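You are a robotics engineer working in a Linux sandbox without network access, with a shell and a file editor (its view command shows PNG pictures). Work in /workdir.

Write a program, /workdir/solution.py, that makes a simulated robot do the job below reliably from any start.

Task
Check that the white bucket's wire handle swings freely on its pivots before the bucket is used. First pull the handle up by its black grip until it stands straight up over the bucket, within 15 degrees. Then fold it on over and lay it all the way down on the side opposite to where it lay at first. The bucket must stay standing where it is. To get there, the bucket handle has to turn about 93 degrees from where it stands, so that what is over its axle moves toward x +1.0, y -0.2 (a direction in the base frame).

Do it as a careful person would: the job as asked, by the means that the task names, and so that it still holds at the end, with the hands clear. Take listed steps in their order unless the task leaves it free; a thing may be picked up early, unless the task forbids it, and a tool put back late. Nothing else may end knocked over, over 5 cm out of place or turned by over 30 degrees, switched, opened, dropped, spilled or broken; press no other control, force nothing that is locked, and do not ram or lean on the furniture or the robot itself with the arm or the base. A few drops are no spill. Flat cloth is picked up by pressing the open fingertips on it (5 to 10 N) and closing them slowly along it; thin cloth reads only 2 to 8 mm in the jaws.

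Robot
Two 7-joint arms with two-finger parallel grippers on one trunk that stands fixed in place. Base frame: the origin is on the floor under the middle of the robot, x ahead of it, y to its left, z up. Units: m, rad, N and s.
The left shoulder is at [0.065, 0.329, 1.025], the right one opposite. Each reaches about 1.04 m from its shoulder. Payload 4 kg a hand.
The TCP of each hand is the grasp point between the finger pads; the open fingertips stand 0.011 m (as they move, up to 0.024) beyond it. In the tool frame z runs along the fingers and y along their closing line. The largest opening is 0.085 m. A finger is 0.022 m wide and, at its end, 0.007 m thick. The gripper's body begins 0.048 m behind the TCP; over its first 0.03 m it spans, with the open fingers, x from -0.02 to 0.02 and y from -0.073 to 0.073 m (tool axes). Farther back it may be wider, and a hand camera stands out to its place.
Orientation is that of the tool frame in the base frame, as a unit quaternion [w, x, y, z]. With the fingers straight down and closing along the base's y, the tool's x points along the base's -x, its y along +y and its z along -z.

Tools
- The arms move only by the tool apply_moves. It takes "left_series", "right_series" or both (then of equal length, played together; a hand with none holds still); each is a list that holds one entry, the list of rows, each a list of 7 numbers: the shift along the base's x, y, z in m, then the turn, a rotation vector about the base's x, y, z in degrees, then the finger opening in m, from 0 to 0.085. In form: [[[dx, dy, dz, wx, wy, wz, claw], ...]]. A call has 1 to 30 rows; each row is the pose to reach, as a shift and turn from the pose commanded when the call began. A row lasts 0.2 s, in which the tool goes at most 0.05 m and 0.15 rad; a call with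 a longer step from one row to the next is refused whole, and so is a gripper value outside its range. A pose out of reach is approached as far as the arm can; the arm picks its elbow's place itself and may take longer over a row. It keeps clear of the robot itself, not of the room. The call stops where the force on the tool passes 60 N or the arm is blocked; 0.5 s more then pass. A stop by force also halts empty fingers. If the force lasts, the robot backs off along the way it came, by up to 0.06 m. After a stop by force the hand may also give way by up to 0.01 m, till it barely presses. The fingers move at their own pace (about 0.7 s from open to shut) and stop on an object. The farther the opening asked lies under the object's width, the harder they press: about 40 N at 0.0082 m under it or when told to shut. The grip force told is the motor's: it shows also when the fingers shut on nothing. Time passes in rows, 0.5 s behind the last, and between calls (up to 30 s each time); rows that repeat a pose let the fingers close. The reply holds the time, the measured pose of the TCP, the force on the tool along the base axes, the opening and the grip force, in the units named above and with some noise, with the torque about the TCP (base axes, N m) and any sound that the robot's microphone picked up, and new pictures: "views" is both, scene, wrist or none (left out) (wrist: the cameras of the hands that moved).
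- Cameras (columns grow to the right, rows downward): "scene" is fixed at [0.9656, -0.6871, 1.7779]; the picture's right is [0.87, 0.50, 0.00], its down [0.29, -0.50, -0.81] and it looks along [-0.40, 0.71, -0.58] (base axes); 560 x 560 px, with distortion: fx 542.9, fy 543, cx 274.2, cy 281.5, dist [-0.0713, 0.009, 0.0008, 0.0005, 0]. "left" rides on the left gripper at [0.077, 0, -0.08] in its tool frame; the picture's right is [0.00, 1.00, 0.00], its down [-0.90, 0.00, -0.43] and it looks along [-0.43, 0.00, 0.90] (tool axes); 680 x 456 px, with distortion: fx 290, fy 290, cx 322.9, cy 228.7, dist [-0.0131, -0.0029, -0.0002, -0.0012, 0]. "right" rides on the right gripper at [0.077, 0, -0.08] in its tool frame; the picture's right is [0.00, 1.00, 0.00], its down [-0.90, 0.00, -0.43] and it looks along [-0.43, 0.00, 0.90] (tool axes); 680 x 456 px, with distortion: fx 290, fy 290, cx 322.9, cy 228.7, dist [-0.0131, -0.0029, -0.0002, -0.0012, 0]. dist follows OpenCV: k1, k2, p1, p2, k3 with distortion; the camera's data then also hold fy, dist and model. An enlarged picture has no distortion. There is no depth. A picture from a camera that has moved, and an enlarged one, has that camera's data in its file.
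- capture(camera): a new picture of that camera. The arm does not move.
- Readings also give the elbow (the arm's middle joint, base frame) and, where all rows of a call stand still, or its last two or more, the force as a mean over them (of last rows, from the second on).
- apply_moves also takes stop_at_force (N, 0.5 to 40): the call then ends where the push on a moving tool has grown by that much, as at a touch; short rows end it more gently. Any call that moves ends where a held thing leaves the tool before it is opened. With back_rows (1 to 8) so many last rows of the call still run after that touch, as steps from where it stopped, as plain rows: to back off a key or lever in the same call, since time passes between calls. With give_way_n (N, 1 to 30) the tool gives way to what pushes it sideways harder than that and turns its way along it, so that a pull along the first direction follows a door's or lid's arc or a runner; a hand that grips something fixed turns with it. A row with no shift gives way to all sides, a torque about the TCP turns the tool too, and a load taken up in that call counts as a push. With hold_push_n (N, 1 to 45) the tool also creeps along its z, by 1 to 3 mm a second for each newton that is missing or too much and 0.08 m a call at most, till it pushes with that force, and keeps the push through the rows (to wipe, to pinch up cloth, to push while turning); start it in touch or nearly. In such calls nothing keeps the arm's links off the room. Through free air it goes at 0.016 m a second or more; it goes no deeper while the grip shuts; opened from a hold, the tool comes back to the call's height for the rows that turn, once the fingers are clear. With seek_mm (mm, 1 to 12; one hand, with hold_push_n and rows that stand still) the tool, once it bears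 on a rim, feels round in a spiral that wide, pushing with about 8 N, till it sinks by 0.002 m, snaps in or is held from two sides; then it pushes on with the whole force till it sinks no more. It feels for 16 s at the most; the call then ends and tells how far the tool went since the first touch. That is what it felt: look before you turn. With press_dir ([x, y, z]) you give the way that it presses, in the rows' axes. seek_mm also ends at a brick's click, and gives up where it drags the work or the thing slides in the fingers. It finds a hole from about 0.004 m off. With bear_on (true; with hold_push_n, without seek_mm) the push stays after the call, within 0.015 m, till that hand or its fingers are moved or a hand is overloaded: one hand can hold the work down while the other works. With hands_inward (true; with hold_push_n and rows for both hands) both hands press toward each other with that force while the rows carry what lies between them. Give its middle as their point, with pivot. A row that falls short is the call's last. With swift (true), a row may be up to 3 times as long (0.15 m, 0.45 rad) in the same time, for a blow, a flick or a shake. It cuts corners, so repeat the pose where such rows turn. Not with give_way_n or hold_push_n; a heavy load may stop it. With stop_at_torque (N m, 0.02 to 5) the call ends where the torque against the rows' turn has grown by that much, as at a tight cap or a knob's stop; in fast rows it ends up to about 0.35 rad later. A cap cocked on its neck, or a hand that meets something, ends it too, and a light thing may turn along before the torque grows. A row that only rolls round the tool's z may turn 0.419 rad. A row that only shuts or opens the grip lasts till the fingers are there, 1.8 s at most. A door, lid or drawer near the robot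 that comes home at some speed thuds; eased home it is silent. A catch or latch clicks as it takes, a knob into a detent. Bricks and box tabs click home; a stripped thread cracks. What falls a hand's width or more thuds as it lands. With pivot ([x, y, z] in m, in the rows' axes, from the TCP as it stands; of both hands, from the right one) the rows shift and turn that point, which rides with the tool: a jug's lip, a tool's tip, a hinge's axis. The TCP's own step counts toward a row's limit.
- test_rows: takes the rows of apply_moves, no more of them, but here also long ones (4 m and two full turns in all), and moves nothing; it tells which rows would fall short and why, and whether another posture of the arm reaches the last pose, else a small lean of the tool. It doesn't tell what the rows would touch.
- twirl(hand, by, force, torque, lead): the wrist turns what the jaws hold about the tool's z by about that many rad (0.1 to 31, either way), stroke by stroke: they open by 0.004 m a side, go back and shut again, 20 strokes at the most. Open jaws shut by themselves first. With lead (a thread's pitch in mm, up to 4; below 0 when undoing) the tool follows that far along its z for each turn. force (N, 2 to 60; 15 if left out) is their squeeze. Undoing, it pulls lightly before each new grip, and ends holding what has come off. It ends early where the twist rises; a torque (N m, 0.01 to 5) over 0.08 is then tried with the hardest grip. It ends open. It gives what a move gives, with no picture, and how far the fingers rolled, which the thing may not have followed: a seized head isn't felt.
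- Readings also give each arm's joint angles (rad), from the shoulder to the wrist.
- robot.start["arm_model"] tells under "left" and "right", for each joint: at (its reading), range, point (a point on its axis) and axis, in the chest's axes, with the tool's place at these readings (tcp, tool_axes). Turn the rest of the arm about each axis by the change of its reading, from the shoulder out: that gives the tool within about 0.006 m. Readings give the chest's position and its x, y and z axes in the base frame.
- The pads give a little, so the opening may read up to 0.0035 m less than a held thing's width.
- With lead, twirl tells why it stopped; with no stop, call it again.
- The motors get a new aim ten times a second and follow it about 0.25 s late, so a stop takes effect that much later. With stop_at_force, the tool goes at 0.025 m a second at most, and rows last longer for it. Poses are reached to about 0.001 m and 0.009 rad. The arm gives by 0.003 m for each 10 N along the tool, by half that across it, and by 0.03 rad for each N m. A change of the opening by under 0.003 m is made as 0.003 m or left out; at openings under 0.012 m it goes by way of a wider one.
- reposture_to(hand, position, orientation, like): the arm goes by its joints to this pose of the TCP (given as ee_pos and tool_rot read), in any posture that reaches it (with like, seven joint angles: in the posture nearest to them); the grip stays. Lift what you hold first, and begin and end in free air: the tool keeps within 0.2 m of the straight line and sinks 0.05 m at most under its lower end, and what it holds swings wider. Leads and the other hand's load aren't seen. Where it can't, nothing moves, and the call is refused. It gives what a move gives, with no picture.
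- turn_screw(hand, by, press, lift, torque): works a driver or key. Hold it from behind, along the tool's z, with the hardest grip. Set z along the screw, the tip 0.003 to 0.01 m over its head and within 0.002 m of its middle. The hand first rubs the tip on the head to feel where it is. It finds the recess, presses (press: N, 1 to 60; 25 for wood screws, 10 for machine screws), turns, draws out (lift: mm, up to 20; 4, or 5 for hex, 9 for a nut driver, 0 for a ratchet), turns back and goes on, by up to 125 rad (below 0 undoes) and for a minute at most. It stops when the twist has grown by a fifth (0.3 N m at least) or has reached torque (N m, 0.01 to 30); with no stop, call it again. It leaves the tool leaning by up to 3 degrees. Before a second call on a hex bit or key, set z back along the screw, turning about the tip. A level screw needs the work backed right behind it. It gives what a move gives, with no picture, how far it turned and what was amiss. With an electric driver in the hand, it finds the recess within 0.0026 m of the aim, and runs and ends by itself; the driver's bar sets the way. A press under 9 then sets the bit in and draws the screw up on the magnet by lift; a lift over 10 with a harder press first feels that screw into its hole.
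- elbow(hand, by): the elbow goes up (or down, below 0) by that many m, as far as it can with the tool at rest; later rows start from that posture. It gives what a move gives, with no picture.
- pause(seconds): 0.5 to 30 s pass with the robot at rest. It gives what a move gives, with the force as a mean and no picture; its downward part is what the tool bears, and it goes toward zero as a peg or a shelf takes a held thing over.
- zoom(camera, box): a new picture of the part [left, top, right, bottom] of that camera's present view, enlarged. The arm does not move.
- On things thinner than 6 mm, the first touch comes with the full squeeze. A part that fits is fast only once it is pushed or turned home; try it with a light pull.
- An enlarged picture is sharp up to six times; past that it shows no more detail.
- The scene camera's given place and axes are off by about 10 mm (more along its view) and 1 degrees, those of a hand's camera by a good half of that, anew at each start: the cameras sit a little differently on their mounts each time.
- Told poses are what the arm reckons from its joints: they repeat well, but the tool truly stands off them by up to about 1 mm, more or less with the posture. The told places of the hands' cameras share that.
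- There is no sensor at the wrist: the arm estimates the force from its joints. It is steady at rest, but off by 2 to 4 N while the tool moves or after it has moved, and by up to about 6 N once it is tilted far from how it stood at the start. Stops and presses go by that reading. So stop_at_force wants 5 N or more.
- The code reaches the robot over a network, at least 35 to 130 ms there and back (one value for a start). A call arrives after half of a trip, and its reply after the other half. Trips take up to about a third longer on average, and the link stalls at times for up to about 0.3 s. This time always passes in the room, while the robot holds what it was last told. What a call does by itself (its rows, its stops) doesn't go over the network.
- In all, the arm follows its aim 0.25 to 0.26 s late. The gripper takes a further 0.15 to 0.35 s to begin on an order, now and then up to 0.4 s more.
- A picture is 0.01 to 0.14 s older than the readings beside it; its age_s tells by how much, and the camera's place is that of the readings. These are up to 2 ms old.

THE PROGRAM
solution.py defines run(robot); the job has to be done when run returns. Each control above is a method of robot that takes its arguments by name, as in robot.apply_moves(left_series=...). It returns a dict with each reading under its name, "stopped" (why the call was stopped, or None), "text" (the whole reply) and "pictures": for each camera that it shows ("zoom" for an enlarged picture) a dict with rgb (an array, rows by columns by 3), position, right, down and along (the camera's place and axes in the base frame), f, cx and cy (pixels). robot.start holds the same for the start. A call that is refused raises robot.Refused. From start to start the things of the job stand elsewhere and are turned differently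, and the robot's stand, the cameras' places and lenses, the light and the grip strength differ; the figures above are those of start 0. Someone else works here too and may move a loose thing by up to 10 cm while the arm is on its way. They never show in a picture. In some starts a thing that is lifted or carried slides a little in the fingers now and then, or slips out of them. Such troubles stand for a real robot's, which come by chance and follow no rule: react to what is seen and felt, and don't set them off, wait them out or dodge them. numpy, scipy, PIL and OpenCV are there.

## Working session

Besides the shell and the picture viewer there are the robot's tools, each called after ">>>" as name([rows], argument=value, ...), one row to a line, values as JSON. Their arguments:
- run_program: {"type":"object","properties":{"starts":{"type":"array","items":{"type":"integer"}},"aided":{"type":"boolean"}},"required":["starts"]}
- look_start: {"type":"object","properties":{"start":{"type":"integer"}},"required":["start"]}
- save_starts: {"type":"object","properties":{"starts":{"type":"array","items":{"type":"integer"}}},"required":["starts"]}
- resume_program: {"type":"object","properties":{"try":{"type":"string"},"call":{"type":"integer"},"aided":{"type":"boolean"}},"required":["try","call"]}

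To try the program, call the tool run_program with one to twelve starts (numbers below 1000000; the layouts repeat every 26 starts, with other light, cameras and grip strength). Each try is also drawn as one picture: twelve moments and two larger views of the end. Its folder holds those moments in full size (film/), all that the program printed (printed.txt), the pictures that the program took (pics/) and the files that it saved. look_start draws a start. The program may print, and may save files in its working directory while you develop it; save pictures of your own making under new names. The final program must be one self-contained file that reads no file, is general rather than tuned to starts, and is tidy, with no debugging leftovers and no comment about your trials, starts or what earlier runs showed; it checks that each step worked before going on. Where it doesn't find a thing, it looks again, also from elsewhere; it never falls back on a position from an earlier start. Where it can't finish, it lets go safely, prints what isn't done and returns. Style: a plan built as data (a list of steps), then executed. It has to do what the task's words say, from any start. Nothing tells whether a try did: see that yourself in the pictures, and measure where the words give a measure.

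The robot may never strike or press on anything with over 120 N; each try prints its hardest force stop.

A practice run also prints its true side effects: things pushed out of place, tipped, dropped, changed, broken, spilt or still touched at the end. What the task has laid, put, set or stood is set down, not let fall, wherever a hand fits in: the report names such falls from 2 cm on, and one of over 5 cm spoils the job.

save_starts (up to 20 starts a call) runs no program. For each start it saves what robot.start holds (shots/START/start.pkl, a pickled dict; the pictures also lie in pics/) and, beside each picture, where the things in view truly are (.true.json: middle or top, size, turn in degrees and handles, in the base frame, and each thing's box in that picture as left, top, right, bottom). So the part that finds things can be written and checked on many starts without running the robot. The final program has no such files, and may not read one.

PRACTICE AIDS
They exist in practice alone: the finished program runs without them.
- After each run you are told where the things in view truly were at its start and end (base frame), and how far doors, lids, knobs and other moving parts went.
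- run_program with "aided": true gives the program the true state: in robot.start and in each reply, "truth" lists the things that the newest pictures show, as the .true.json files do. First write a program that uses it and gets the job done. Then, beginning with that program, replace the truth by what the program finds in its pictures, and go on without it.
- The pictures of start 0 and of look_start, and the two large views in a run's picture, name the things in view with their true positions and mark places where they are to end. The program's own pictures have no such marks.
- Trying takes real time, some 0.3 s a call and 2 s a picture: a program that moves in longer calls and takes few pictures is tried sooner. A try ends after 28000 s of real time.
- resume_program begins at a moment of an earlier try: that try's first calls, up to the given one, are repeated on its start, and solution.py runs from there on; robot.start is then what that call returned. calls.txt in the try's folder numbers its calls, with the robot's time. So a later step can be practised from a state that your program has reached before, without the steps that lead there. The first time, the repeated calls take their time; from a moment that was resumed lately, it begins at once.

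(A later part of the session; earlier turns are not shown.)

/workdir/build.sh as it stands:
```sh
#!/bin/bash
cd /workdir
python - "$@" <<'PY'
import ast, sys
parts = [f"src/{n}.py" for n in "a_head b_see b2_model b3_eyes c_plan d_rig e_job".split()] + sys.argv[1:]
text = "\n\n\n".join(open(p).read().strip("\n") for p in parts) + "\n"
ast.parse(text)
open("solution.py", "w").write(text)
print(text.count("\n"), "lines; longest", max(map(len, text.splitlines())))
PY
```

View /workdir/runs/039_start3023/film.png

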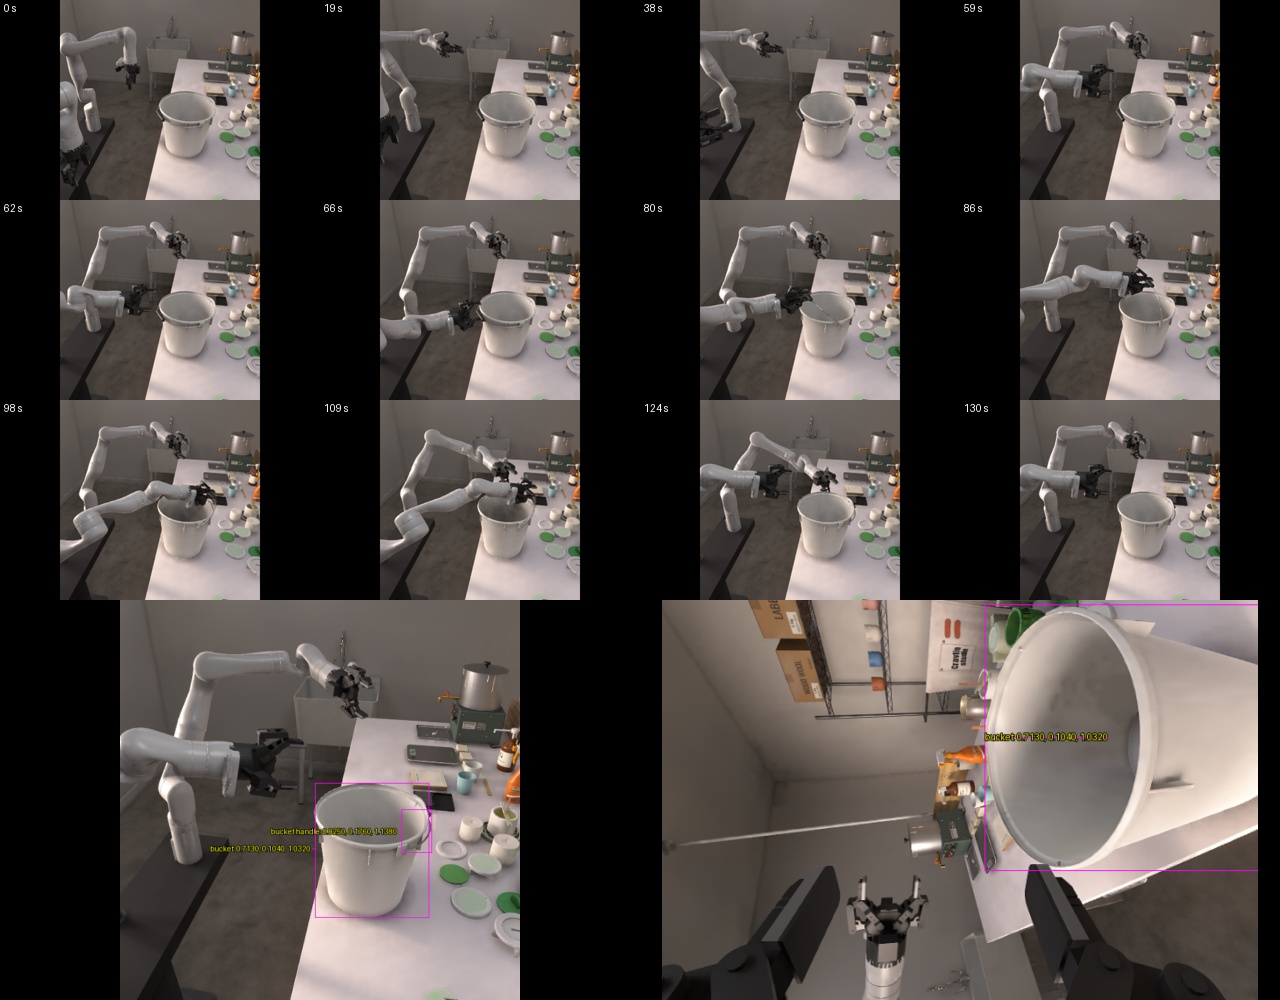

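>>> run_program(starts=[3040,3041,51200,51201,51202,51203,51204,51205,51206,51207,51208,51209])

```text
start 3040: the program ran to its end; ended at 130 s after 65 calls; force stops 0; side effects: none; picture: runs/041_start3040/film.png
truly, at the start (base frame, m): bucket handle middle [0.72, 0.135, 1.138], turned to 93.0 degrees (shut 93.0, open -93.0); bucket middle [0.758, 0.008, 1.032], turned -163.0 degrees
truly, at the end (base frame, m): bucket handle middle [0.796, -0.117, 1.138], turned to -93.0 degrees (shut 93.0, open -93.0); bucket middle [0.759, 0.011, 1.032], turned -164.0 degrees
truly, parts that move: bucket handle turns from 93 (shut) to -93 (open) degrees: 93 at the start, -93 to 93 on the way, -93 at the end; vibrating plate slides from -2 (shut) to 5 (open) mm: 0 at the start, 0 to 0 on the way, 0 at the end; vibration dial turns from 0 (shut) to 120 (open) degrees: 0 at the start, 0 to 0 on the way, 0 at the end; finishing drawer slides from 0 (shut) to 360 (open) mm: 0 at the start, 0 to 0 on the way, 0 at the end; vibrator switch turns from 0 (shut) to 50 (open) degrees: -0 at the start, -0 to -0 on the way, -0 at the end
Done: the handle stood upright and now lies on the other side.

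start 3041: the program ran to its end; ended at 144 s after 64 calls; force stops 0; side effects: none; picture: runs/041_start3041/film.png
truly, at the start (base frame, m): bucket handle middle [0.65, 0.042, 1.138], turned to 93.0 degrees (shut 93.0, open -93.0); bucket middle [0.778, 0.007, 1.032], turned -105.0 degrees
truly, at the end (base frame, m): bucket handle middle [0.901, -0.028, 1.138], turned to -93.0 degrees (shut 93.0, open -93.0); bucket middle [0.774, 0.012, 1.032], turned -108.0 degrees; vibrating plate middle [1.02, -0.36, 0.989], slid to 0.0 (shut -0.002, open 0.005)
truly, parts that move: bucket handle turns from 93 (shut) to -93 (open) degrees: 93 at the start, -93 to 93 on the way, -93 at the end; vibrating plate slides from -2 (shut) to 5 (open) mm: 0 at the start, 0 to 0 on the way, 0 at the end
Done: the handle stood upright and now lies on the other side.

start 51200: the program ran to its end; ended at 133 s after 64 calls; force stops 0; side effects: none; picture: runs/041_start51200/film.png
truly, at the start (base frame, m): bucket handle middle [0.749, 0.256, 1.138], turned to 93.0 degrees (shut 93.0, open -93.0); bucket middle [0.776, 0.126, 1.032], turned -168.0 degrees
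truly, at the end (base frame, m): bucket handle middle [0.801, 0.0, 1.138], turned to -93.0 degrees (shut 93.0, open -93.0); bucket middle [0.778, 0.131, 1.032], turned -170.0 degrees
truly, parts that move: bucket handle turns from 93 (shut) to -93 (open) degrees: 93 at the start, -93 to 93 on the way, -93 at the end
Done: the handle stood upright and now lies on the other side.

start 51201: the program ran to its end; ended at 135 s after 65 calls; force stops 0; side effects: none; picture: runs/041_start51201/film.png
truly, at the start (base frame, m): bucket handle middle [0.608, 0.043, 1.138], turned to 93.0 degrees (shut 93.0, open -93.0); bucket middle [0.722, 0.111, 1.032], turned -59.0 degrees
truly, at the end (base frame, m): bucket handle middle [0.827, 0.175, 1.138], turned to -93.0 degrees (shut 93.0, open -93.0); bucket middle [0.714, 0.105, 1.032], turned -58.0 degrees
truly, parts that move: bucket handle turns from 93 (shut) to -93 (open) degrees: 93 at the start, -93 to 93 on the way, -93 at the end
Done: the handle stood upright and now lies on the other side.

start 51202: the program ran to its end; ended at 135 s after 64 calls; force stops 0; side effects: none; picture: runs/041_start51202/film.png
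truly, at the start (base frame, m): bucket handle middle [0.619, -0.01, 1.138], turned to 93.0 degrees (shut 93.0, open -93.0); bucket middle [0.748, -0.04, 1.032], turned -103.0 degrees
truly, at the end (base frame, m): bucket handle middle [0.873, -0.071, 1.138], turned to -93.0 degrees (shut 93.0, open -93.0); bucket middle [0.746, -0.034, 1.032], turned -106.0 degrees; vibrating plate middle [0.97, -0.36, 0.989], slid to 0.0 (shut -0.002, open 0.005)
truly, parts that move: bucket handle turns from 93 (shut) to -93 (open) degrees: 93 at the start, -93 to 93 on the way, -93 at the end; vibrating plate slides from -2 (shut) to 5 (open) mm: 0 at the start, 0 to 0 on the way, 0 at the end; vibration dial turns from 0 (shut) to 120 (open) degrees: 0 at the start, 0 to 0 on the way, 0 at the end; finishing drawer slides from 0 (shut) to 360 (open) mm: 0 at the start, 0 to 0 on the way, 0 at the end
Done: the handle stood upright and now lies on the other side.

start 51203: the program ran to its end; ended at 136 s after 64 calls; force stops 0; side effects: none; picture: runs/041_start51203/film.png
truly, at the start (base frame, m): bucket handle middle [0.609, 0.057, 1.138], turned to 93.0 degrees (shut 93.0, open -93.0); bucket middle [0.74, 0.038, 1.032], turned -98.0 degrees
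truly, at the end (base frame, m): bucket handle middle [0.867, 0.018, 1.138], turned to -93.0 degrees (shut 93.0, open -93.0); bucket middle [0.736, 0.041, 1.032], turned -100.0 degrees; vibrating plate middle [0.97, -0.31, 0.989], slid to 0.0 (shut -0.002, open 0.005); vibrator switch middle [0.875, -0.32, 0.929], turned to -0.0 degrees (shut 0.0, open 50.0); vibration dial middle [0.877, -0.372, 0.934], turned to 0.0 degrees (shut 0.0, open 120.0)
truly, parts that move: bucket handle turns from 93 (shut) to -93 (open) degrees: 93 at the start, -93 to 93 on the way, -93 at the end; vibrating plate slides from -2 (shut) to 5 (open) mm: 0 at the start, 0 to 0 on the way, 0 at the end; vibrator switch turns from 0 (shut) to 50 (open) degrees: -0 at the start, -0 to -0 on the way, -0 at the end; vibration dial turns from 0 (shut) to 120 (open) degrees: 0 at the start, 0 to 0 on the way, 0 at the end
Done: the handle stood upright and now lies on the other side.

start 51204: the program ran to its end; ended at 130 s after 64 calls; force stops 0; side effects: none; picture: runs/041_start51204/film.png
truly, at the start (base frame, m): bucket handle middle [0.682, -0.184, 1.138], turned to 93.0 degrees (shut 93.0, open -93.0); bucket middle [0.726, -0.059, 1.032], turned -20.0 degrees
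truly, at the end (base frame, m): bucket handle middle [0.769, 0.061, 1.138], turned to -93.0 degrees (shut 93.0, open -93.0); bucket middle [0.727, -0.065, 1.032], turned -18.0 degrees
truly, parts that move: bucket handle turns from 93 (shut) to -93 (open) degrees: 93 at the start, -93 to 93 on the way, -93 at the end; vibrating plate slides from -2 (shut) to 5 (open) mm: 0 at the start, 0 to 0 on the way, 0 at the end; vibration dial turns from 0 (shut) to 120 (open) degrees: 0 at the start, 0 to 0 on the way, 0 at the end
Done: the handle stood upright and now lies on the other side.

start 51205: the program ran to its end; ended at 131 s after 64 calls; force stops 0; side effects: none; picture: runs/041_start51205/film.png
truly, at the start (base frame, m): bucket handle middle [0.567, 0.146, 1.138], turned to 93.0 degrees (shut 93.0, open -93.0); bucket middle [0.699, 0.137, 1.032], turned -94.0 degrees
truly, at the end (base frame, m): bucket handle middle [0.827, 0.123, 1.138], turned to -93.0 degrees (shut 93.0, open -93.0); bucket middle [0.695, 0.137, 1.032], turned -96.0 degrees
truly, parts that move: bucket handle turns from 93 (shut) to -93 (open) degrees: 93 at the start, -93 to 93 on the way, -93 at the end; vibrating plate slides from -2 (shut) to 5 (open) mm: 0 at the start, 0 to 0 on the way, 0 at the end; large candle wick turns from -85 (shut) to 68 (open) degrees: 0 at the start, 0 to 0 on the way, 0 at the end
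Done: the handle stood upright and now lies on the other side.

start 51206: the program ran to its end; ended at 133 s after 64 calls; force stops 0; side effects: none; picture: runs/041_start51206/film.png
truly, at the start (base frame, m): bucket handle middle [0.694, 0.024, 1.138], turned to 93.0 degrees (shut 93.0, open -93.0); bucket middle [0.72, -0.106, 1.032], turned -169.0 degrees
truly, at the end (base frame, m): bucket handle middle [0.746, -0.23, 1.138], turned to -93.0 degrees (shut 93.0, open -93.0); bucket middle [0.722, -0.1, 1.032], turned -169.0 degrees
truly, parts that move: bucket handle turns from 93 (shut) to -93 (open) degrees: 93 at the start, -93 to 93 on the way, -93 at the end; vibrating plate slides from -2 (shut) to 5 (open) mm: 0 at the start, 0 to 0 on the way, 0 at the end; vibrator switch turns from 0 (shut) to 50 (open) degrees: -0 at the start, -0 to -0 on the way, -0 at the end; vibration dial turns from 0 (shut) to 120 (open) degrees: 0 at the start, 0 to 0 on the way, 0 at the end
Done: the handle stood upright and now lies on the other side.

start 51207: the program ran to its end; ended at 113 s after 64 calls; force stops 0; side effects: none; picture: runs/041_start51207/film.png
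truly, at the start (base frame, m): bucket handle middle [0.704, -0.134, 1.138], turned to 93.0 degrees (shut 93.0, open -93.0); bucket middle [0.72, -0.002, 1.032], turned -7.0 degrees
truly, at the end (base frame, m): bucket handle middle [0.736, 0.125, 1.138], turned to -93.0 degrees (shut 93.0, open -93.0); bucket middle [0.722, -0.007, 1.032], turned -6.0 degrees
truly, parts that move: bucket handle turns from 93 (shut) to -93 (open) degrees: 93 at the start, -93 to 93 on the way, -93 at the end; vibrating plate slides from -2 (shut) to 5 (open) mm: 0 at the start, 0 to 0 on the way, 0 at the end; finishing drawer slides from 0 (shut) to 360 (open) mm: 0 at the start, 0 to 0 on the way, 0 at the end
Done: the handle stood upright and now lies on the other side.

start 51208: the program ran to its end; ended at 133 s after 64 calls; force stops 0; side effects: none; picture: runs/041_start51208/film.png
truly, at the start (base frame, m): bucket handle middle [0.579, 0.237, 1.138], turned to 93.0 degrees (shut 93.0, open -93.0); bucket middle [0.712, 0.232, 1.032], turned -92.0 degrees
truly, at the end (base frame, m): bucket handle middle [0.836, 0.222, 1.138], turned to -93.0 degrees (shut 93.0, open -93.0); bucket middle [0.703, 0.232, 1.032], turned -94.0 degrees
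truly, parts that move: bucket handle turns from 93 (shut) to -93 (open) degrees: 93 at the start, -93 to 93 on the way, -93 at the end
Done: the handle stood upright and now lies on the other side.

start 51209: the program ran to its end; ended at 126 s after 64 calls; force stops 0; side effects: none; picture: runs/041_start51209/film.png
truly, at the start (base frame, m): bucket handle middle [0.61, -0.11, 1.138], turned to 93.0 degrees (shut 93.0, open -93.0); bucket middle [0.732, -0.058, 1.032], turned -67.0 degrees
truly, at the end (base frame, m): bucket handle middle [0.849, -0.003, 1.138], turned to -93.0 degrees (shut 93.0, open -93.0); bucket middle [0.729, -0.061, 1.032], turned -64.0 degrees
truly, parts that move: bucket handle turns from 93 (shut) to -93 (open) degrees: 93 at the start, -93 to 93 on the way, -93 at the end; finishing drawer slides from 0 (shut) to 360 (open) mm: 0 at the start, 0 to 0 on the way, 0 at the end; vibrating plate slides from -2 (shut) to 5 (open) mm: 0 at the start, 0 to 0 on the way, 0 at the end
Done: the handle stood upright and now lies on the other side.
```

>>> run_program(starts=[51210,51211,51212,51213,51214,51215,51216,51217,51218,51219,51220,51221])

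```text
start 51210: the program ran to its end; ended at 126 s after 64 calls; force stops 0; side effects: none; picture: runs/042_start51210/film.png
truly, at the start (base frame, m): bucket handle middle [0.713, -0.191, 1.138], turned to 93.0 degrees (shut 93.0, open -93.0); bucket middle [0.758, -0.066, 1.032], turned -20.0 degrees
truly, at the end (base frame, m): bucket handle middle [0.804, 0.055, 1.138], turned to -93.0 degrees (shut 93.0, open -93.0); bucket middle [0.763, -0.071, 1.032], turned -18.0 degrees
truly, parts that move: bucket handle turns from 93 (shut) to -93 (open) degrees: 93 at the start, -93 to 93 on the way, -93 at the end; vibrating plate slides from -2 (shut) to 5 (open) mm: 0 at the start, 0 to 0 on the way, 0 at the end; finishing drawer slides from 0 (shut) to 360 (open) mm: 0 at the start, 0 to 0 on the way, 0 at the end
Done: the handle stood upright and now lies on the other side.

start 51211: the program ran to its end; ended at 130 s after 64 calls; force stops 0; side effects: none; picture: runs/042_start51211/film.png
truly, at the start (base frame, m): bucket handle middle [0.674, 0.158, 1.138], turned to 93.0 degrees (shut 93.0, open -93.0); bucket middle [0.696, 0.027, 1.032], turned -170.0 degrees
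truly, at the end (base frame, m): bucket handle middle [0.719, -0.101, 1.138], turned to -93.0 degrees (shut 93.0, open -93.0); bucket middle [0.699, 0.031, 1.032], turned -171.0 degrees
truly, parts that move: bucket handle turns from 93 (shut) to -93 (open) degrees: 93 at the start, -93 to 93 on the way, -93 at the end; vibrating plate slides from -2 (shut) to 5 (open) mm: 0 at the start, 0 to 0 on the way, 0 at the end; vibrator switch turns from 0 (shut) to 50 (open) degrees: -0 at the start, -0 to -0 on the way, -0 at the end
Done: the handle stood upright and now lies on the other side.

start 51212: the program ran to its end; ended at 123 s after 64 calls; force stops 0; side effects: none; picture: runs/042_start51212/film.png
truly, at the start (base frame, m): bucket handle middle [0.611, 0.188, 1.138], turned to 93.0 degrees (shut 93.0, open -93.0); bucket middle [0.741, 0.163, 1.032], turned -101.0 degrees
truly, at the end (base frame, m): bucket handle middle [0.864, 0.134, 1.138], turned to -93.0 degrees (shut 93.0, open -93.0); bucket middle [0.735, 0.165, 1.032], turned -103.0 degrees
truly, parts that move: bucket handle turns from 93 (shut) to -93 (open) degrees: 93 at the start, -93 to 93 on the way, -93 at the end; vibrating plate slides from -2 (shut) to 5 (open) mm: 0 at the start, 0 to 0 on the way, 0 at the end; vibrator switch turns from 0 (shut) to 50 (open) degrees: -0 at the start, -0 to -0 on the way, -0 at the end
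Done: the handle stood upright and now lies on the other side.

start 51213: the program ran to its end; ended at 131 s after 64 calls; force stops 0; side effects: none; picture: runs/042_start51213/film.png
truly, at the start (base frame, m): bucket handle middle [0.711, 0.307, 1.138], turned to 93.0 degrees (shut 93.0, open -93.0); bucket middle [0.726, 0.175, 1.032], turned -173.0 degrees
truly, at the end (base frame, m): bucket handle middle [0.741, 0.042, 1.138], turned to -93.0 degrees (shut 93.0, open -93.0); bucket middle [0.728, 0.174, 1.032], turned -174.0 degrees
truly, parts that move: bucket handle turns from 93 (shut) to -93 (open) degrees: 93 at the start, -93 to 93 on the way, -93 at the end; finishing drawer slides from 0 (shut) to 360 (open) mm: 0 at the start, 0 to 0 on the way, 0 at the end
Done: the handle stood upright and now lies on the other side.

start 51214: the program ran to its end; ended at 131 s after 64 calls; force stops 0; side effects: none; picture: runs/042_start51214/film.png
truly, at the start (base frame, m): bucket handle middle [0.56, -0.024, 1.138], turned to 93.0 degrees (shut 93.0, open -93.0); bucket middle [0.691, -0.006, 1.032], turned -82.0 degrees
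truly, at the end (base frame, m): bucket handle middle [0.819, 0.012, 1.138], turned to -93.0 degrees (shut 93.0, open -93.0); bucket middle [0.688, -0.009, 1.032], turned -81.0 degrees
truly, parts that move: bucket handle turns from 93 (shut) to -93 (open) degrees: 93 at the start, -93 to 93 on the way, -93 at the end
Done: the handle stood upright and now lies on the other side.

start 51215: the program ran to its end; ended at 131 s after 64 calls; force stops 0; side effects: none; picture: runs/042_start51215/film.png
truly, at the start (base frame, m): bucket handle middle [0.721, -0.179, 1.138], turned to 93.0 degrees (shut 93.0, open -93.0); bucket middle [0.744, -0.048, 1.032], turned -10.0 degrees
truly, at the end (base frame, m): bucket handle middle [0.768, 0.08, 1.138], turned to -93.0 degrees (shut 93.0, open -93.0); bucket middle [0.747, -0.051, 1.032], turned -9.0 degrees
truly, parts that move: bucket handle turns from 93 (shut) to -93 (open) degrees: 93 at the start, -93 to 93 on the way, -93 at the end; vibrator switch turns from 0 (shut) to 50 (open) degrees: -0 at the start, -0 to -0 on the way, -0 at the end; vibration dial turns from 0 (shut) to 120 (open) degrees: 0 at the start, 0 to 0 on the way, 0 at the end; vibrating plate slides from -2 (shut) to 5 (open) mm: 0 at the start, 0 to 0 on the way, 0 at the end; finishing drawer slides from 0 (shut) to 360 (open) mm: 0 at the start, 0 to 0 on the way, 0 at the end
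Done: the handle stood upright and now lies on the other side.

start 51216: the program ran to its end; ended at 133 s after 64 calls; force stops 0; side effects: none; picture: runs/042_start51216/film.png
truly, at the start (base frame, m): bucket handle middle [0.58, 0.05, 1.138], turned to 93.0 degrees (shut 93.0, open -93.0); bucket middle [0.712, 0.033, 1.032], turned -97.0 degrees
truly, at the end (base frame, m): bucket handle middle [0.838, 0.016, 1.138], turned to -93.0 degrees (shut 93.0, open -93.0); bucket middle [0.706, 0.037, 1.032], turned -99.0 degrees
truly, parts that move: bucket handle turns from 93 (shut) to -93 (open) degrees: 93 at the start, -93 to 93 on the way, -93 at the end; vibrating plate slides from -2 (shut) to 5 (open) mm: 0 at the start, 0 to 0 on the way, 0 at the end; large candle wick turns from -85 (shut) to 68 (open) degrees: 0 at the start, 0 to 0 on the way, 0 at the end
Done: the handle stood upright and now lies on the other side.

start 51217: the program ran to its end; ended at 133 s after 64 calls; force stops 0; side effects: none; picture: runs/042_start51217/film.png
truly, at the start (base frame, m): bucket handle middle [0.647, 0.125, 1.138], turned to 93.0 degrees (shut 93.0, open -93.0); bucket middle [0.779, 0.116, 1.032], turned -94.0 degrees
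truly, at the end (base frame, m): bucket handle middle [0.904, 0.104, 1.138], turned to -93.0 degrees (shut 93.0, open -93.0); bucket middle [0.773, 0.12, 1.032], turned -97.0 degrees
truly, parts that move: bucket handle turns from 93 (shut) to -93 (open) degrees: 93 at the start, -93 to 93 on the way, -93 at the end; vibrating plate slides from -2 (shut) to 5 (open) mm: 0 at the start, 0 to 0 on the way, 0 at the end; large candle wick turns from -85 (shut) to 68 (open) degrees: 0 at the start, 0 to 0 on the way, 0 at the end
Done: the handle stood upright and now lies on the other side.

start 51218: the program ran to its end; ended at 135 s after 64 calls; force stops 0; side effects: none; picture: runs/042_start51218/film.png
truly, at the start (base frame, m): bucket handle middle [0.72, 0.135, 1.138], turned to 93.0 degrees (shut 93.0, open -93.0); bucket middle [0.758, 0.008, 1.032], turned -163.0 degrees
truly, at the end (base frame, m): bucket handle middle [0.793, -0.116, 1.138], turned to -93.0 degrees (shut 93.0, open -93.0); bucket middle [0.759, 0.013, 1.032], turned -165.0 degrees
truly, parts that move: bucket handle turns from 93 (shut) to -93 (open) degrees: 93 at the start, -93 to 93 on the way, -93 at the end; vibrating plate slides from -2 (shut) to 5 (open) mm: 0 at the start, 0 to 0 on the way, 0 at the end; vibrator switch turns from 0 (shut) to 50 (open) degrees: -0 at the start, -0 to -0 on the way, -0 at the end; finishing drawer slides from 0 (shut) to 360 (open) mm: 0 at the start, 0 to 0 on the way, 0 at the end; vibration dial turns from 0 (shut) to 120 (open) degrees: 0 at the start, 0 to 0 on the way, 0 at the end
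Done: the handle stood upright and now lies on the other side.

start 51219: the program ran to its end; ended at 132 s after 64 calls; force stops 0; side effects: none; picture: runs/042_start51219/film.png
truly, at the start (base frame, m): bucket handle middle [0.65, 0.042, 1.138], turned to 93.0 degrees (shut 93.0, open -93.0); bucket middle [0.778, 0.007, 1.032], turned -105.0 degrees
truly, at the end (base frame, m): bucket handle middle [0.899, -0.03, 1.138], turned to -93.0 degrees (shut 93.0, open -93.0); bucket middle [0.773, 0.01, 1.032], turned -108.0 degrees; vibrating plate middle [1.02, -0.36, 0.989], slid to 0.0 (shut -0.002, open 0.005)
truly, parts that move: bucket handle turns from 93 (shut) to -93 (open) degrees: 93 at the start, -93 to 93 on the way, -93 at the end; vibrating plate slides from -2 (shut) to 5 (open) mm: 0 at the start, 0 to 0 on the way, 0 at the end
Done: the handle stood upright and now lies on the other side.

start 51220: the program ran to its end; ended at 136 s after 65 calls; force stops 0; side effects: none; picture: runs/042_start51220/film.png
truly, at the start (base frame, m): bucket handle middle [0.639, 0.037, 1.138], turned to 93.0 degrees (shut 93.0, open -93.0); bucket middle [0.768, 0.006, 1.032], turned -104.0 degrees
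truly, at the end (base frame, m): bucket handle middle [0.89, -0.024, 1.138], turned to -93.0 degrees (shut 93.0, open -93.0); bucket middle [0.763, 0.014, 1.032], turned -107.0 degrees; vibrating plate middle [1.02, -0.36, 0.989], slid to 0.0 (shut -0.002, open 0.005)
truly, parts that move: bucket handle turns from 93 (shut) to -93 (open) degrees: 93 at the start, -93 to 93 on the way, -93 at the end; vibrating plate slides from -2 (shut) to 5 (open) mm: 0 at the start, 0 to 0 on the way, 0 at the end; vibrator switch turns from 0 (shut) to 50 (open) degrees: -0 at the start, -0 to -0 on the way, -0 at the end; vibration dial turns from 0 (shut) to 120 (open) degrees: 0 at the start, 0 to 0 on the way, 0 at the end
Done: the handle stood upright and now lies on the other side.

start 51221: the program ran to its end; ended at 134 s after 64 calls; force stops 0; side effects: none; picture: runs/042_start51221/film.png
truly, at the start (base frame, m): bucket handle middle [0.535, 0.029, 1.138], turned to 93.0 degrees (shut 93.0, open -93.0); bucket middle [0.666, 0.011, 1.032], turned -98.0 degrees
truly, at the end (base frame, m): bucket handle middle [0.788, -0.006, 1.138], turned to -93.0 degrees (shut 93.0, open -93.0); bucket middle [0.656, 0.008, 1.032], turned -96.0 degrees
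truly, parts that move: bucket handle turns from 93 (shut) to -93 (open) degrees: 93 at the start, -93 to 93 on the way, -93 at the end; vibrating plate slides from -2 (shut) to 5 (open) mm: 0 at the start, 0 to 0 on the way, 0 at the end; vibrator switch turns from 0 (shut) to 50 (open) degrees: -0 at the start, -0 to -0 on the way, -0 at the end
Done: the handle stood upright and now lies on the other side.
```

```bash
cd /workdir; cmp solution.py solution_v5.py && echo same; ls runs/042_start51221; sed -n 38,50p runs/042_start51221/calls.txt | cut -c1-220; cat runs/03[9]_*/printed.txt runs/04[0-2]_*/printed.txt | sort | uniq -c; python - <<'PY'
import ast
src=open("/workdir/solution.py").read(); t=ast.parse(src)
import re, collections
names=collections.Counter(re.findall(r"[A-Za-z_]\w*", src))
defs=[n.name for n in ast.walk(t) if isinstance(n,(ast.FunctionDef,ast.ClassDef))]+[n.id for n in ast.walk(t) if isinstance(n,ast.Name) and isinstance(n.ctx,ast.Store)]+[a.asname or a.name for n in ast.walk(t) if isinstance(n,(ast.Import,ast.ImportFrom)) for a in n.names]
print("used once:", sorted({d for d in defs if names[d]==1}))
PY
grep -n "#" solution.py | cut -c1-130
```

```text
same
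calls.txt
film
film.png
pics
printed.txt
solution.py
38 90.0 s capture
39 90.2 s capture
40 90.3 s capture
41 92.5 s pause
42 94.8 s apply_moves
43 97.8 s apply_moves
44 100.7 s apply_moves
45 103.0 s apply_moves
46 105.4 s apply_moves
47 107.6 s apply_moves
48 107.8 s capture
49 107.9 s capture
50 108.1 s capture
     48 Done: the handle stood upright and now lies on the other side.
used once: ['__add__', '__getitem__', 'run']
25:# Places for the left hand's camera to look from (the right one's are mirrored): x, y, height over the axle.
28:# The bucket, in m from the middle of the handle's axle.
36:# Angles of the handle.
40:# The fingers: openings, half a pad's width, and how far the fingertips go past the grip's axis.
116:# ---------------------------------------------------------------- seeing
219:# Edges of an open finger against the room, in mm in the tool frame: from, to, number of points.
223:# Circles on the bucket: radius, height and the radius of their rounding.
226:# The grip's outline along its axis: distance from the middle, radius.
228:# The spout, opposite the handle's first side: distances from its middle, and how far it stands out there.
248:# The outlines below are in the bucket's frame, as seen from `eye`, with the handle at `angle`.
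426:# ---------------------------------------------------------------- where the hands go
651:# ---------------------------------------------------------------- moving
653:# ---------------------------------------------------------------- moving
727:# ---------------------------------------------------------------- the job
```

View /workdir/runs/042_start51215/film.png

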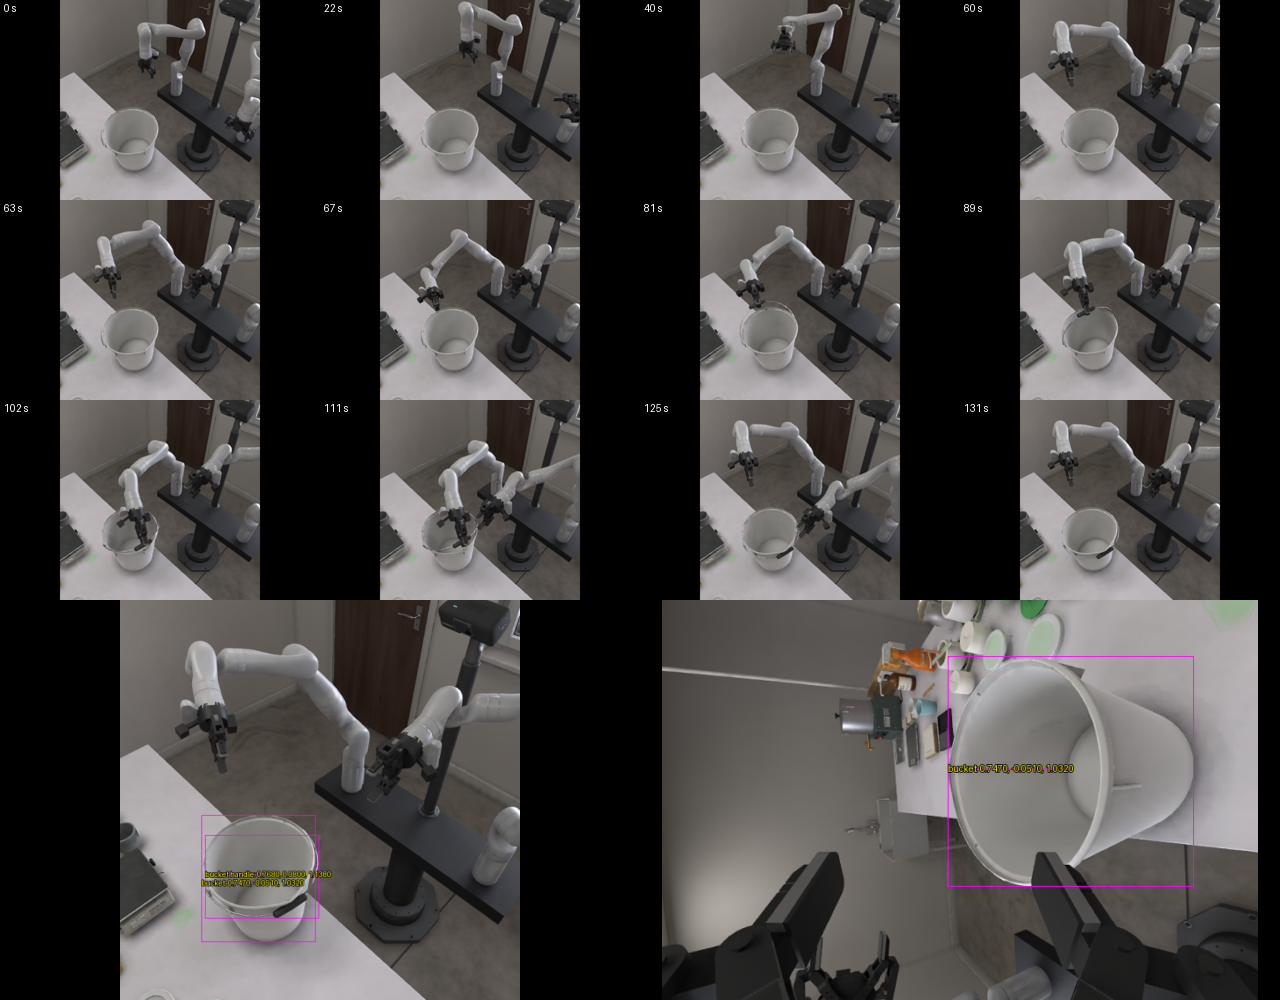

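```bash
cd /workdir; grep -n -- "---- moving" src/*.py; python - <<'PY'
p="/workdir/src/c_plan.py"; s=open(p).read()
if "---- moving" in s:
    s=s[:s.index("# ---------------------------------------------------------------- moving")].rstrip("\n")+"\n"
    open(p,"w").write(s)
else:
    p="/workdir/src/d_rig.py"; s=open(p).read()
    h="# ---------------------------------------------------------------- moving\n\n"
    open(p,"w").write(s.replace(h+h,h,1))
PY
./build.sh; diff solution_v5.py solution.py; python - <<'PY'
import ast,re
a,b=(ast.dump(ast.parse(open(f"/workdir/{n}.py").read())) for n in ("solution","solution_v5")); print("same code:", a==b)
s=open("/workdir/solution.py").read(); print("triple blanks:", len(re.findall(r"\n{4,}",s)), "trailing spaces:", len(re.findall(r" \n",s)))
PY
sed -n 108,120p solution.py; sed -n 644,658p solution.py
```

```text
src/d_rig.py:3:# ---------------------------------------------------------------- moving
src/d_rig.py:5:# ---------------------------------------------------------------- moving
1007 lines; longest 120
653,654d652
< # ---------------------------------------------------------------- moving
< 
same code: True
triple blanks: 0 trailing spaces: 0

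    def grip(self, angle):
        return self.centre + ARC * self.spoke(angle)

    def away_from(self, other):
        return np.linalg.norm(self.centre - other.centre)


# ---------------------------------------------------------------- seeing

class View:
    """One picture, freed of distortion, with its camera and the balls that cover the arms.

        if carry.hand != help_.hand:
            apart = min(gap(balls_a, balls_b[:2]), gap(balls_a[-2:], balls_b))
            if apart > 0.02:
                pairs.append((merit_a + merit_b + min(apart, 0.07) / 0.1, carry, first_a, help_, first_b))
    return max(pairs, key=lambda p: p[0])[1:] if pairs else None


# ---------------------------------------------------------------- moving

class Setback(Exception):
    """A step didn't work out."""


class Rig:
    """The robot's hands, moved by absolute poses, and its cameras."""
```

>>> run_program(starts=[700101,700103,700105,700107,700109,700111,700113,700115,700117,700119,700121,700123])

```text
start 700101: the program ran to its end; ended at 137 s after 65 calls; force stops 0; side effects: none; picture: runs/043_start700101/film.png
truly, at the start (base frame, m): bucket handle middle [0.65, 0.042, 1.138], turned to 93.0 degrees (shut 93.0, open -93.0); bucket middle [0.778, 0.007, 1.032], turned -105.0 degrees
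truly, at the end (base frame, m): bucket handle middle [0.903, -0.031, 1.138], turned to -93.0 degrees (shut 93.0, open -93.0); bucket middle [0.776, 0.009, 1.032], turned -107.0 degrees; vibrating plate middle [1.02, -0.36, 0.989], slid to 0.0 (shut -0.002, open 0.005)
truly, parts that move: bucket handle turns from 93 (shut) to -93 (open) degrees: 93 at the start, -93 to 93 on the way, -93 at the end; vibrating plate slides from -2 (shut) to 5 (open) mm: 0 at the start, 0 to 0 on the way, 0 at the end
Done: the handle stood upright and now lies on the other side.

start 700103: the program ran to its end; ended at 136 s after 65 calls; force stops 0; side effects: none; picture: runs/043_start700103/film.png
truly, at the start (base frame, m): bucket handle middle [0.535, 0.029, 1.138], turned to 93.0 degrees (shut 93.0, open -93.0); bucket middle [0.666, 0.011, 1.032], turned -98.0 degrees
truly, at the end (base frame, m): bucket handle middle [0.791, -0.004, 1.138], turned to -93.0 degrees (shut 93.0, open -93.0); bucket middle [0.659, 0.009, 1.032], turned -95.0 degrees
truly, parts that move: bucket handle turns from 93 (shut) to -93 (open) degrees: 93 at the start, -93 to 93 on the way, -93 at the end; vibrating plate slides from -2 (shut) to 5 (open) mm: 0 at the start, 0 to 0 on the way, 0 at the end; vibrator switch turns from 0 (shut) to 50 (open) degrees: -0 at the start, -0 to -0 on the way, -0 at the end
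Done: the handle stood upright and now lies on the other side.

start 700105: the program ran to its end; ended at 135 s after 65 calls; force stops 0; side effects: none; picture: runs/043_start700105/film.png
truly, at the start (base frame, m): bucket handle middle [0.541, 0.152, 1.138], turned to 93.0 degrees (shut 93.0, open -93.0); bucket middle [0.662, 0.098, 1.032], turned -114.0 degrees
truly, at the end (base frame, m): bucket handle middle [0.774, 0.037, 1.138], turned to -93.0 degrees (shut 93.0, open -93.0); bucket middle [0.656, 0.098, 1.032], turned -117.0 degrees
truly, parts that move: bucket handle turns from 93 (shut) to -93 (open) degrees: 93 at the start, -93 to 93 on the way, -93 at the end; vibrator switch turns from 0 (shut) to 50 (open) degrees: -0 at the start, -0 to -0 on the way, -0 at the end; vibrating plate slides from -2 (shut) to 5 (open) mm: 0 at the start, 0 to 0 on the way, 0 at the end; vibration dial turns from 0 (shut) to 120 (open) degrees: 0 at the start, 0 to 0 on the way, 0 at the end
Done: the handle stood upright and now lies on the other side.

start 700107: the program ran to its end; ended at 126 s after 64 calls; force stops 0; side effects: none; picture: runs/043_start700107/film.png
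truly, at the start (base frame, m): bucket handle middle [0.633, -0.065, 1.138], turned to 93.0 degrees (shut 93.0, open -93.0); bucket middle [0.763, -0.039, 1.032], turned -78.0 degrees
truly, at the end (base frame, m): bucket handle middle [0.885, -0.014, 1.138], turned to -93.0 degrees (shut 93.0, open -93.0); bucket middle [0.757, -0.048, 1.032], turned -75.0 degrees
truly, parts that move: bucket handle turns from 93 (shut) to -93 (open) degrees: 93 at the start, -93 to 93 on the way, -93 at the end; finishing drawer slides from 0 (shut) to 360 (open) mm: 0 at the start, 0 to 0 on the way, 0 at the end; vibrating plate slides from -2 (shut) to 5 (open) mm: 0 at the start, 0 to 0 on the way, 0 at the end
Done: the handle stood upright and now lies on the other side.

start 700109: the program ran to its end; ended at 133 s after 64 calls; force stops 0; side effects: none; picture: runs/043_start700109/film.png
truly, at the start (base frame, m): bucket handle middle [0.608, 0.043, 1.138], turned to 93.0 degrees (shut 93.0, open -93.0); bucket middle [0.722, 0.111, 1.032], turned -59.0 degrees
truly, at the end (base frame, m): bucket handle middle [0.827, 0.176, 1.138], turned to -93.0 degrees (shut 93.0, open -93.0); bucket middle [0.715, 0.105, 1.032], turned -58.0 degrees
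truly, parts that move: bucket handle turns from 93 (shut) to -93 (open) degrees: 93 at the start, -93 to 93 on the way, -93 at the end
Done: the handle stood upright and now lies on the other side.

start 700111: the program ran to its end; ended at 135 s after 64 calls; force stops 0; side effects: none; picture: runs/043_start700111/film.png
truly, at the start (base frame, m): bucket handle middle [0.609, 0.057, 1.138], turned to 93.0 degrees (shut 93.0, open -93.0); bucket middle [0.74, 0.038, 1.032], turned -98.0 degrees
truly, at the end (base frame, m): bucket handle middle [0.867, 0.017, 1.138], turned to -93.0 degrees (shut 93.0, open -93.0); bucket middle [0.737, 0.04, 1.032], turned -100.0 degrees; vibrating plate middle [0.97, -0.31, 0.989], slid to 0.0 (shut -0.002, open 0.005); vibrator switch middle [0.875, -0.32, 0.929], turned to -0.0 degrees (shut 0.0, open 50.0); vibration dial middle [0.877, -0.372, 0.934], turned to 0.0 degrees (shut 0.0, open 120.0)
truly, parts that move: bucket handle turns from 93 (shut) to -93 (open) degrees: 93 at the start, -93 to 93 on the way, -93 at the end; vibrating plate slides from -2 (shut) to 5 (open) mm: 0 at the start, 0 to 0 on the way, 0 at the end; vibrator switch turns from 0 (shut) to 50 (open) degrees: -0 at the start, -0 to -0 on the way, -0 at the end; finishing drawer slides from 0 (shut) to 360 (open) mm: 0 at the start, 0 to 0 on the way, 0 at the end; vibration dial turns from 0 (shut) to 120 (open) degrees: 0 at the start, 0 to 0 on the way, 0 at the end
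Done: the handle stood upright and now lies on the other side.

start 700113: the program ran to its end; ended at 131 s after 64 calls; force stops 0; side effects: none; picture: runs/043_start700113/film.png
truly, at the start (base frame, m): bucket handle middle [0.567, 0.146, 1.138], turned to 93.0 degrees (shut 93.0, open -93.0); bucket middle [0.699, 0.137, 1.032], turned -94.0 degrees
truly, at the end (base frame, m): bucket handle middle [0.825, 0.125, 1.138], turned to -93.0 degrees (shut 93.0, open -93.0); bucket middle [0.693, 0.138, 1.032], turned -95.0 degrees
truly, parts that move: bucket handle turns from 93 (shut) to -93 (open) degrees: 93 at the start, -93 to 93 on the way, -93 at the end; vibrating plate slides from -2 (shut) to 5 (open) mm: 0 at the start, 0 to 0 on the way, 0 at the end
Done: the handle stood upright and now lies on the other side.

start 700115: the program ran to its end; ended at 133 s after 64 calls; force stops 0; side effects: none; picture: runs/043_start700115/film.png
truly, at the start (base frame, m): bucket handle middle [0.704, -0.134, 1.138], turned to 93.0 degrees (shut 93.0, open -93.0); bucket middle [0.72, -0.002, 1.032], turned -7.0 degrees
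truly, at the end (base frame, m): bucket handle middle [0.737, 0.126, 1.138], turned to -93.0 degrees (shut 93.0, open -93.0); bucket middle [0.725, -0.006, 1.032], turned -5.0 degrees
truly, parts that move: bucket handle turns from 93 (shut) to -93 (open) degrees: 93 at the start, -93 to 93 on the way, -93 at the end; vibrator switch turns from 0 (shut) to 50 (open) degrees: -0 at the start, -0 to -0 on the way, -0 at the end; vibrating plate slides from -2 (shut) to 5 (open) mm: 0 at the start, 0 to 0 on the way, 0 at the end; vibration dial turns from 0 (shut) to 120 (open) degrees: 0 at the start, 0 to 0 on the way, 0 at the end; finishing drawer slides from 0 (shut) to 360 (open) mm: 0 at the start, 0 to 0 on the way, 0 at the end
Done: the handle stood upright and now lies on the other side.

start 700117: the program ran to its end; ended at 116 s after 64 calls; force stops 0; side effects: none; picture: runs/043_start700117/film.png
truly, at the start (base frame, m): bucket handle middle [0.61, -0.11, 1.138], turned to 93.0 degrees (shut 93.0, open -93.0); bucket middle [0.732, -0.058, 1.032], turned -67.0 degrees
truly, at the end (base frame, m): bucket handle middle [0.85, -0.006, 1.138], turned to -93.0 degrees (shut 93.0, open -93.0); bucket middle [0.73, -0.063, 1.032], turned -65.0 degrees
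truly, parts that move: bucket handle turns from 93 (shut) to -93 (open) degrees: 93 at the start, -93 to 93 on the way, -93 at the end; finishing drawer slides from 0 (shut) to 360 (open) mm: 0 at the start, 0 to 0 on the way, 0 at the end; vibrating plate slides from -2 (shut) to 5 (open) mm: 0 at the start, 0 to 0 on the way, 0 at the end
Done: the handle stood upright and now lies on the other side.

start 700119: the program ran to its end; ended at 131 s after 64 calls; force stops 0; side effects: none; picture: runs/043_start700119/film.png
truly, at the start (base frame, m): bucket handle middle [0.674, 0.158, 1.138], turned to 93.0 degrees (shut 93.0, open -93.0); bucket middle [0.696, 0.027, 1.032], turned -170.0 degrees
truly, at the end (base frame, m): bucket handle middle [0.719, -0.098, 1.138], turned to -93.0 degrees (shut 93.0, open -93.0); bucket middle [0.698, 0.033, 1.032], turned -171.0 degrees
truly, parts that move: bucket handle turns from 93 (shut) to -93 (open) degrees: 93 at the start, -93 to 93 on the way, -93 at the end; vibrating plate slides from -2 (shut) to 5 (open) mm: 0 at the start, 0 to 0 on the way, 0 at the end; vibrator switch turns from 0 (shut) to 50 (open) degrees: -0 at the start, -0 to -0 on the way, -0 at the end
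Done: the handle stood upright and now lies on the other side.

start 700121: the program ran to its end; ended at 132 s after 64 calls; force stops 0; side effects: none; picture: runs/043_start700121/film.png
truly, at the start (base frame, m): bucket handle middle [0.711, 0.307, 1.138], turned to 93.0 degrees (shut 93.0, open -93.0); bucket middle [0.726, 0.175, 1.032], turned -173.0 degrees
truly, at the end (base frame, m): bucket handle middle [0.744, 0.037, 1.138], turned to -93.0 degrees (shut 93.0, open -93.0); bucket middle [0.732, 0.169, 1.032], turned -175.0 degrees
truly, parts that move: bucket handle turns from 93 (shut) to -93 (open) degrees: 93 at the start, -93 to 93 on the way, -93 at the end; finishing drawer slides from 0 (shut) to 360 (open) mm: 0 at the start, 0 to 0 on the way, 0 at the end
Done: the handle stood upright and now lies on the other side.

start 700123: the program ran to its end; ended at 127 s after 64 calls; force stops 0; side effects: none; picture: runs/043_start700123/film.png
truly, at the start (base frame, m): bucket handle middle [0.721, -0.179, 1.138], turned to 93.0 degrees (shut 93.0, open -93.0); bucket middle [0.744, -0.048, 1.032], turned -10.0 degrees
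truly, at the end (base frame, m): bucket handle middle [0.767, 0.081, 1.138], turned to -93.0 degrees (shut 93.0, open -93.0); bucket middle [0.746, -0.05, 1.032], turned -9.0 degrees
truly, parts that move: bucket handle turns from 93 (shut) to -93 (open) degrees: 93 at the start, -93 to 93 on the way, -93 at the end; vibrating plate slides from -2 (shut) to 5 (open) mm: 0 at the start, 0 to 0 on the way, 0 at the end; finishing drawer slides from 0 (shut) to 360 (open) mm: 0 at the start, 0 to 0 on the way, 0 at the end
Done: the handle stood upright and now lies on the other side.
```

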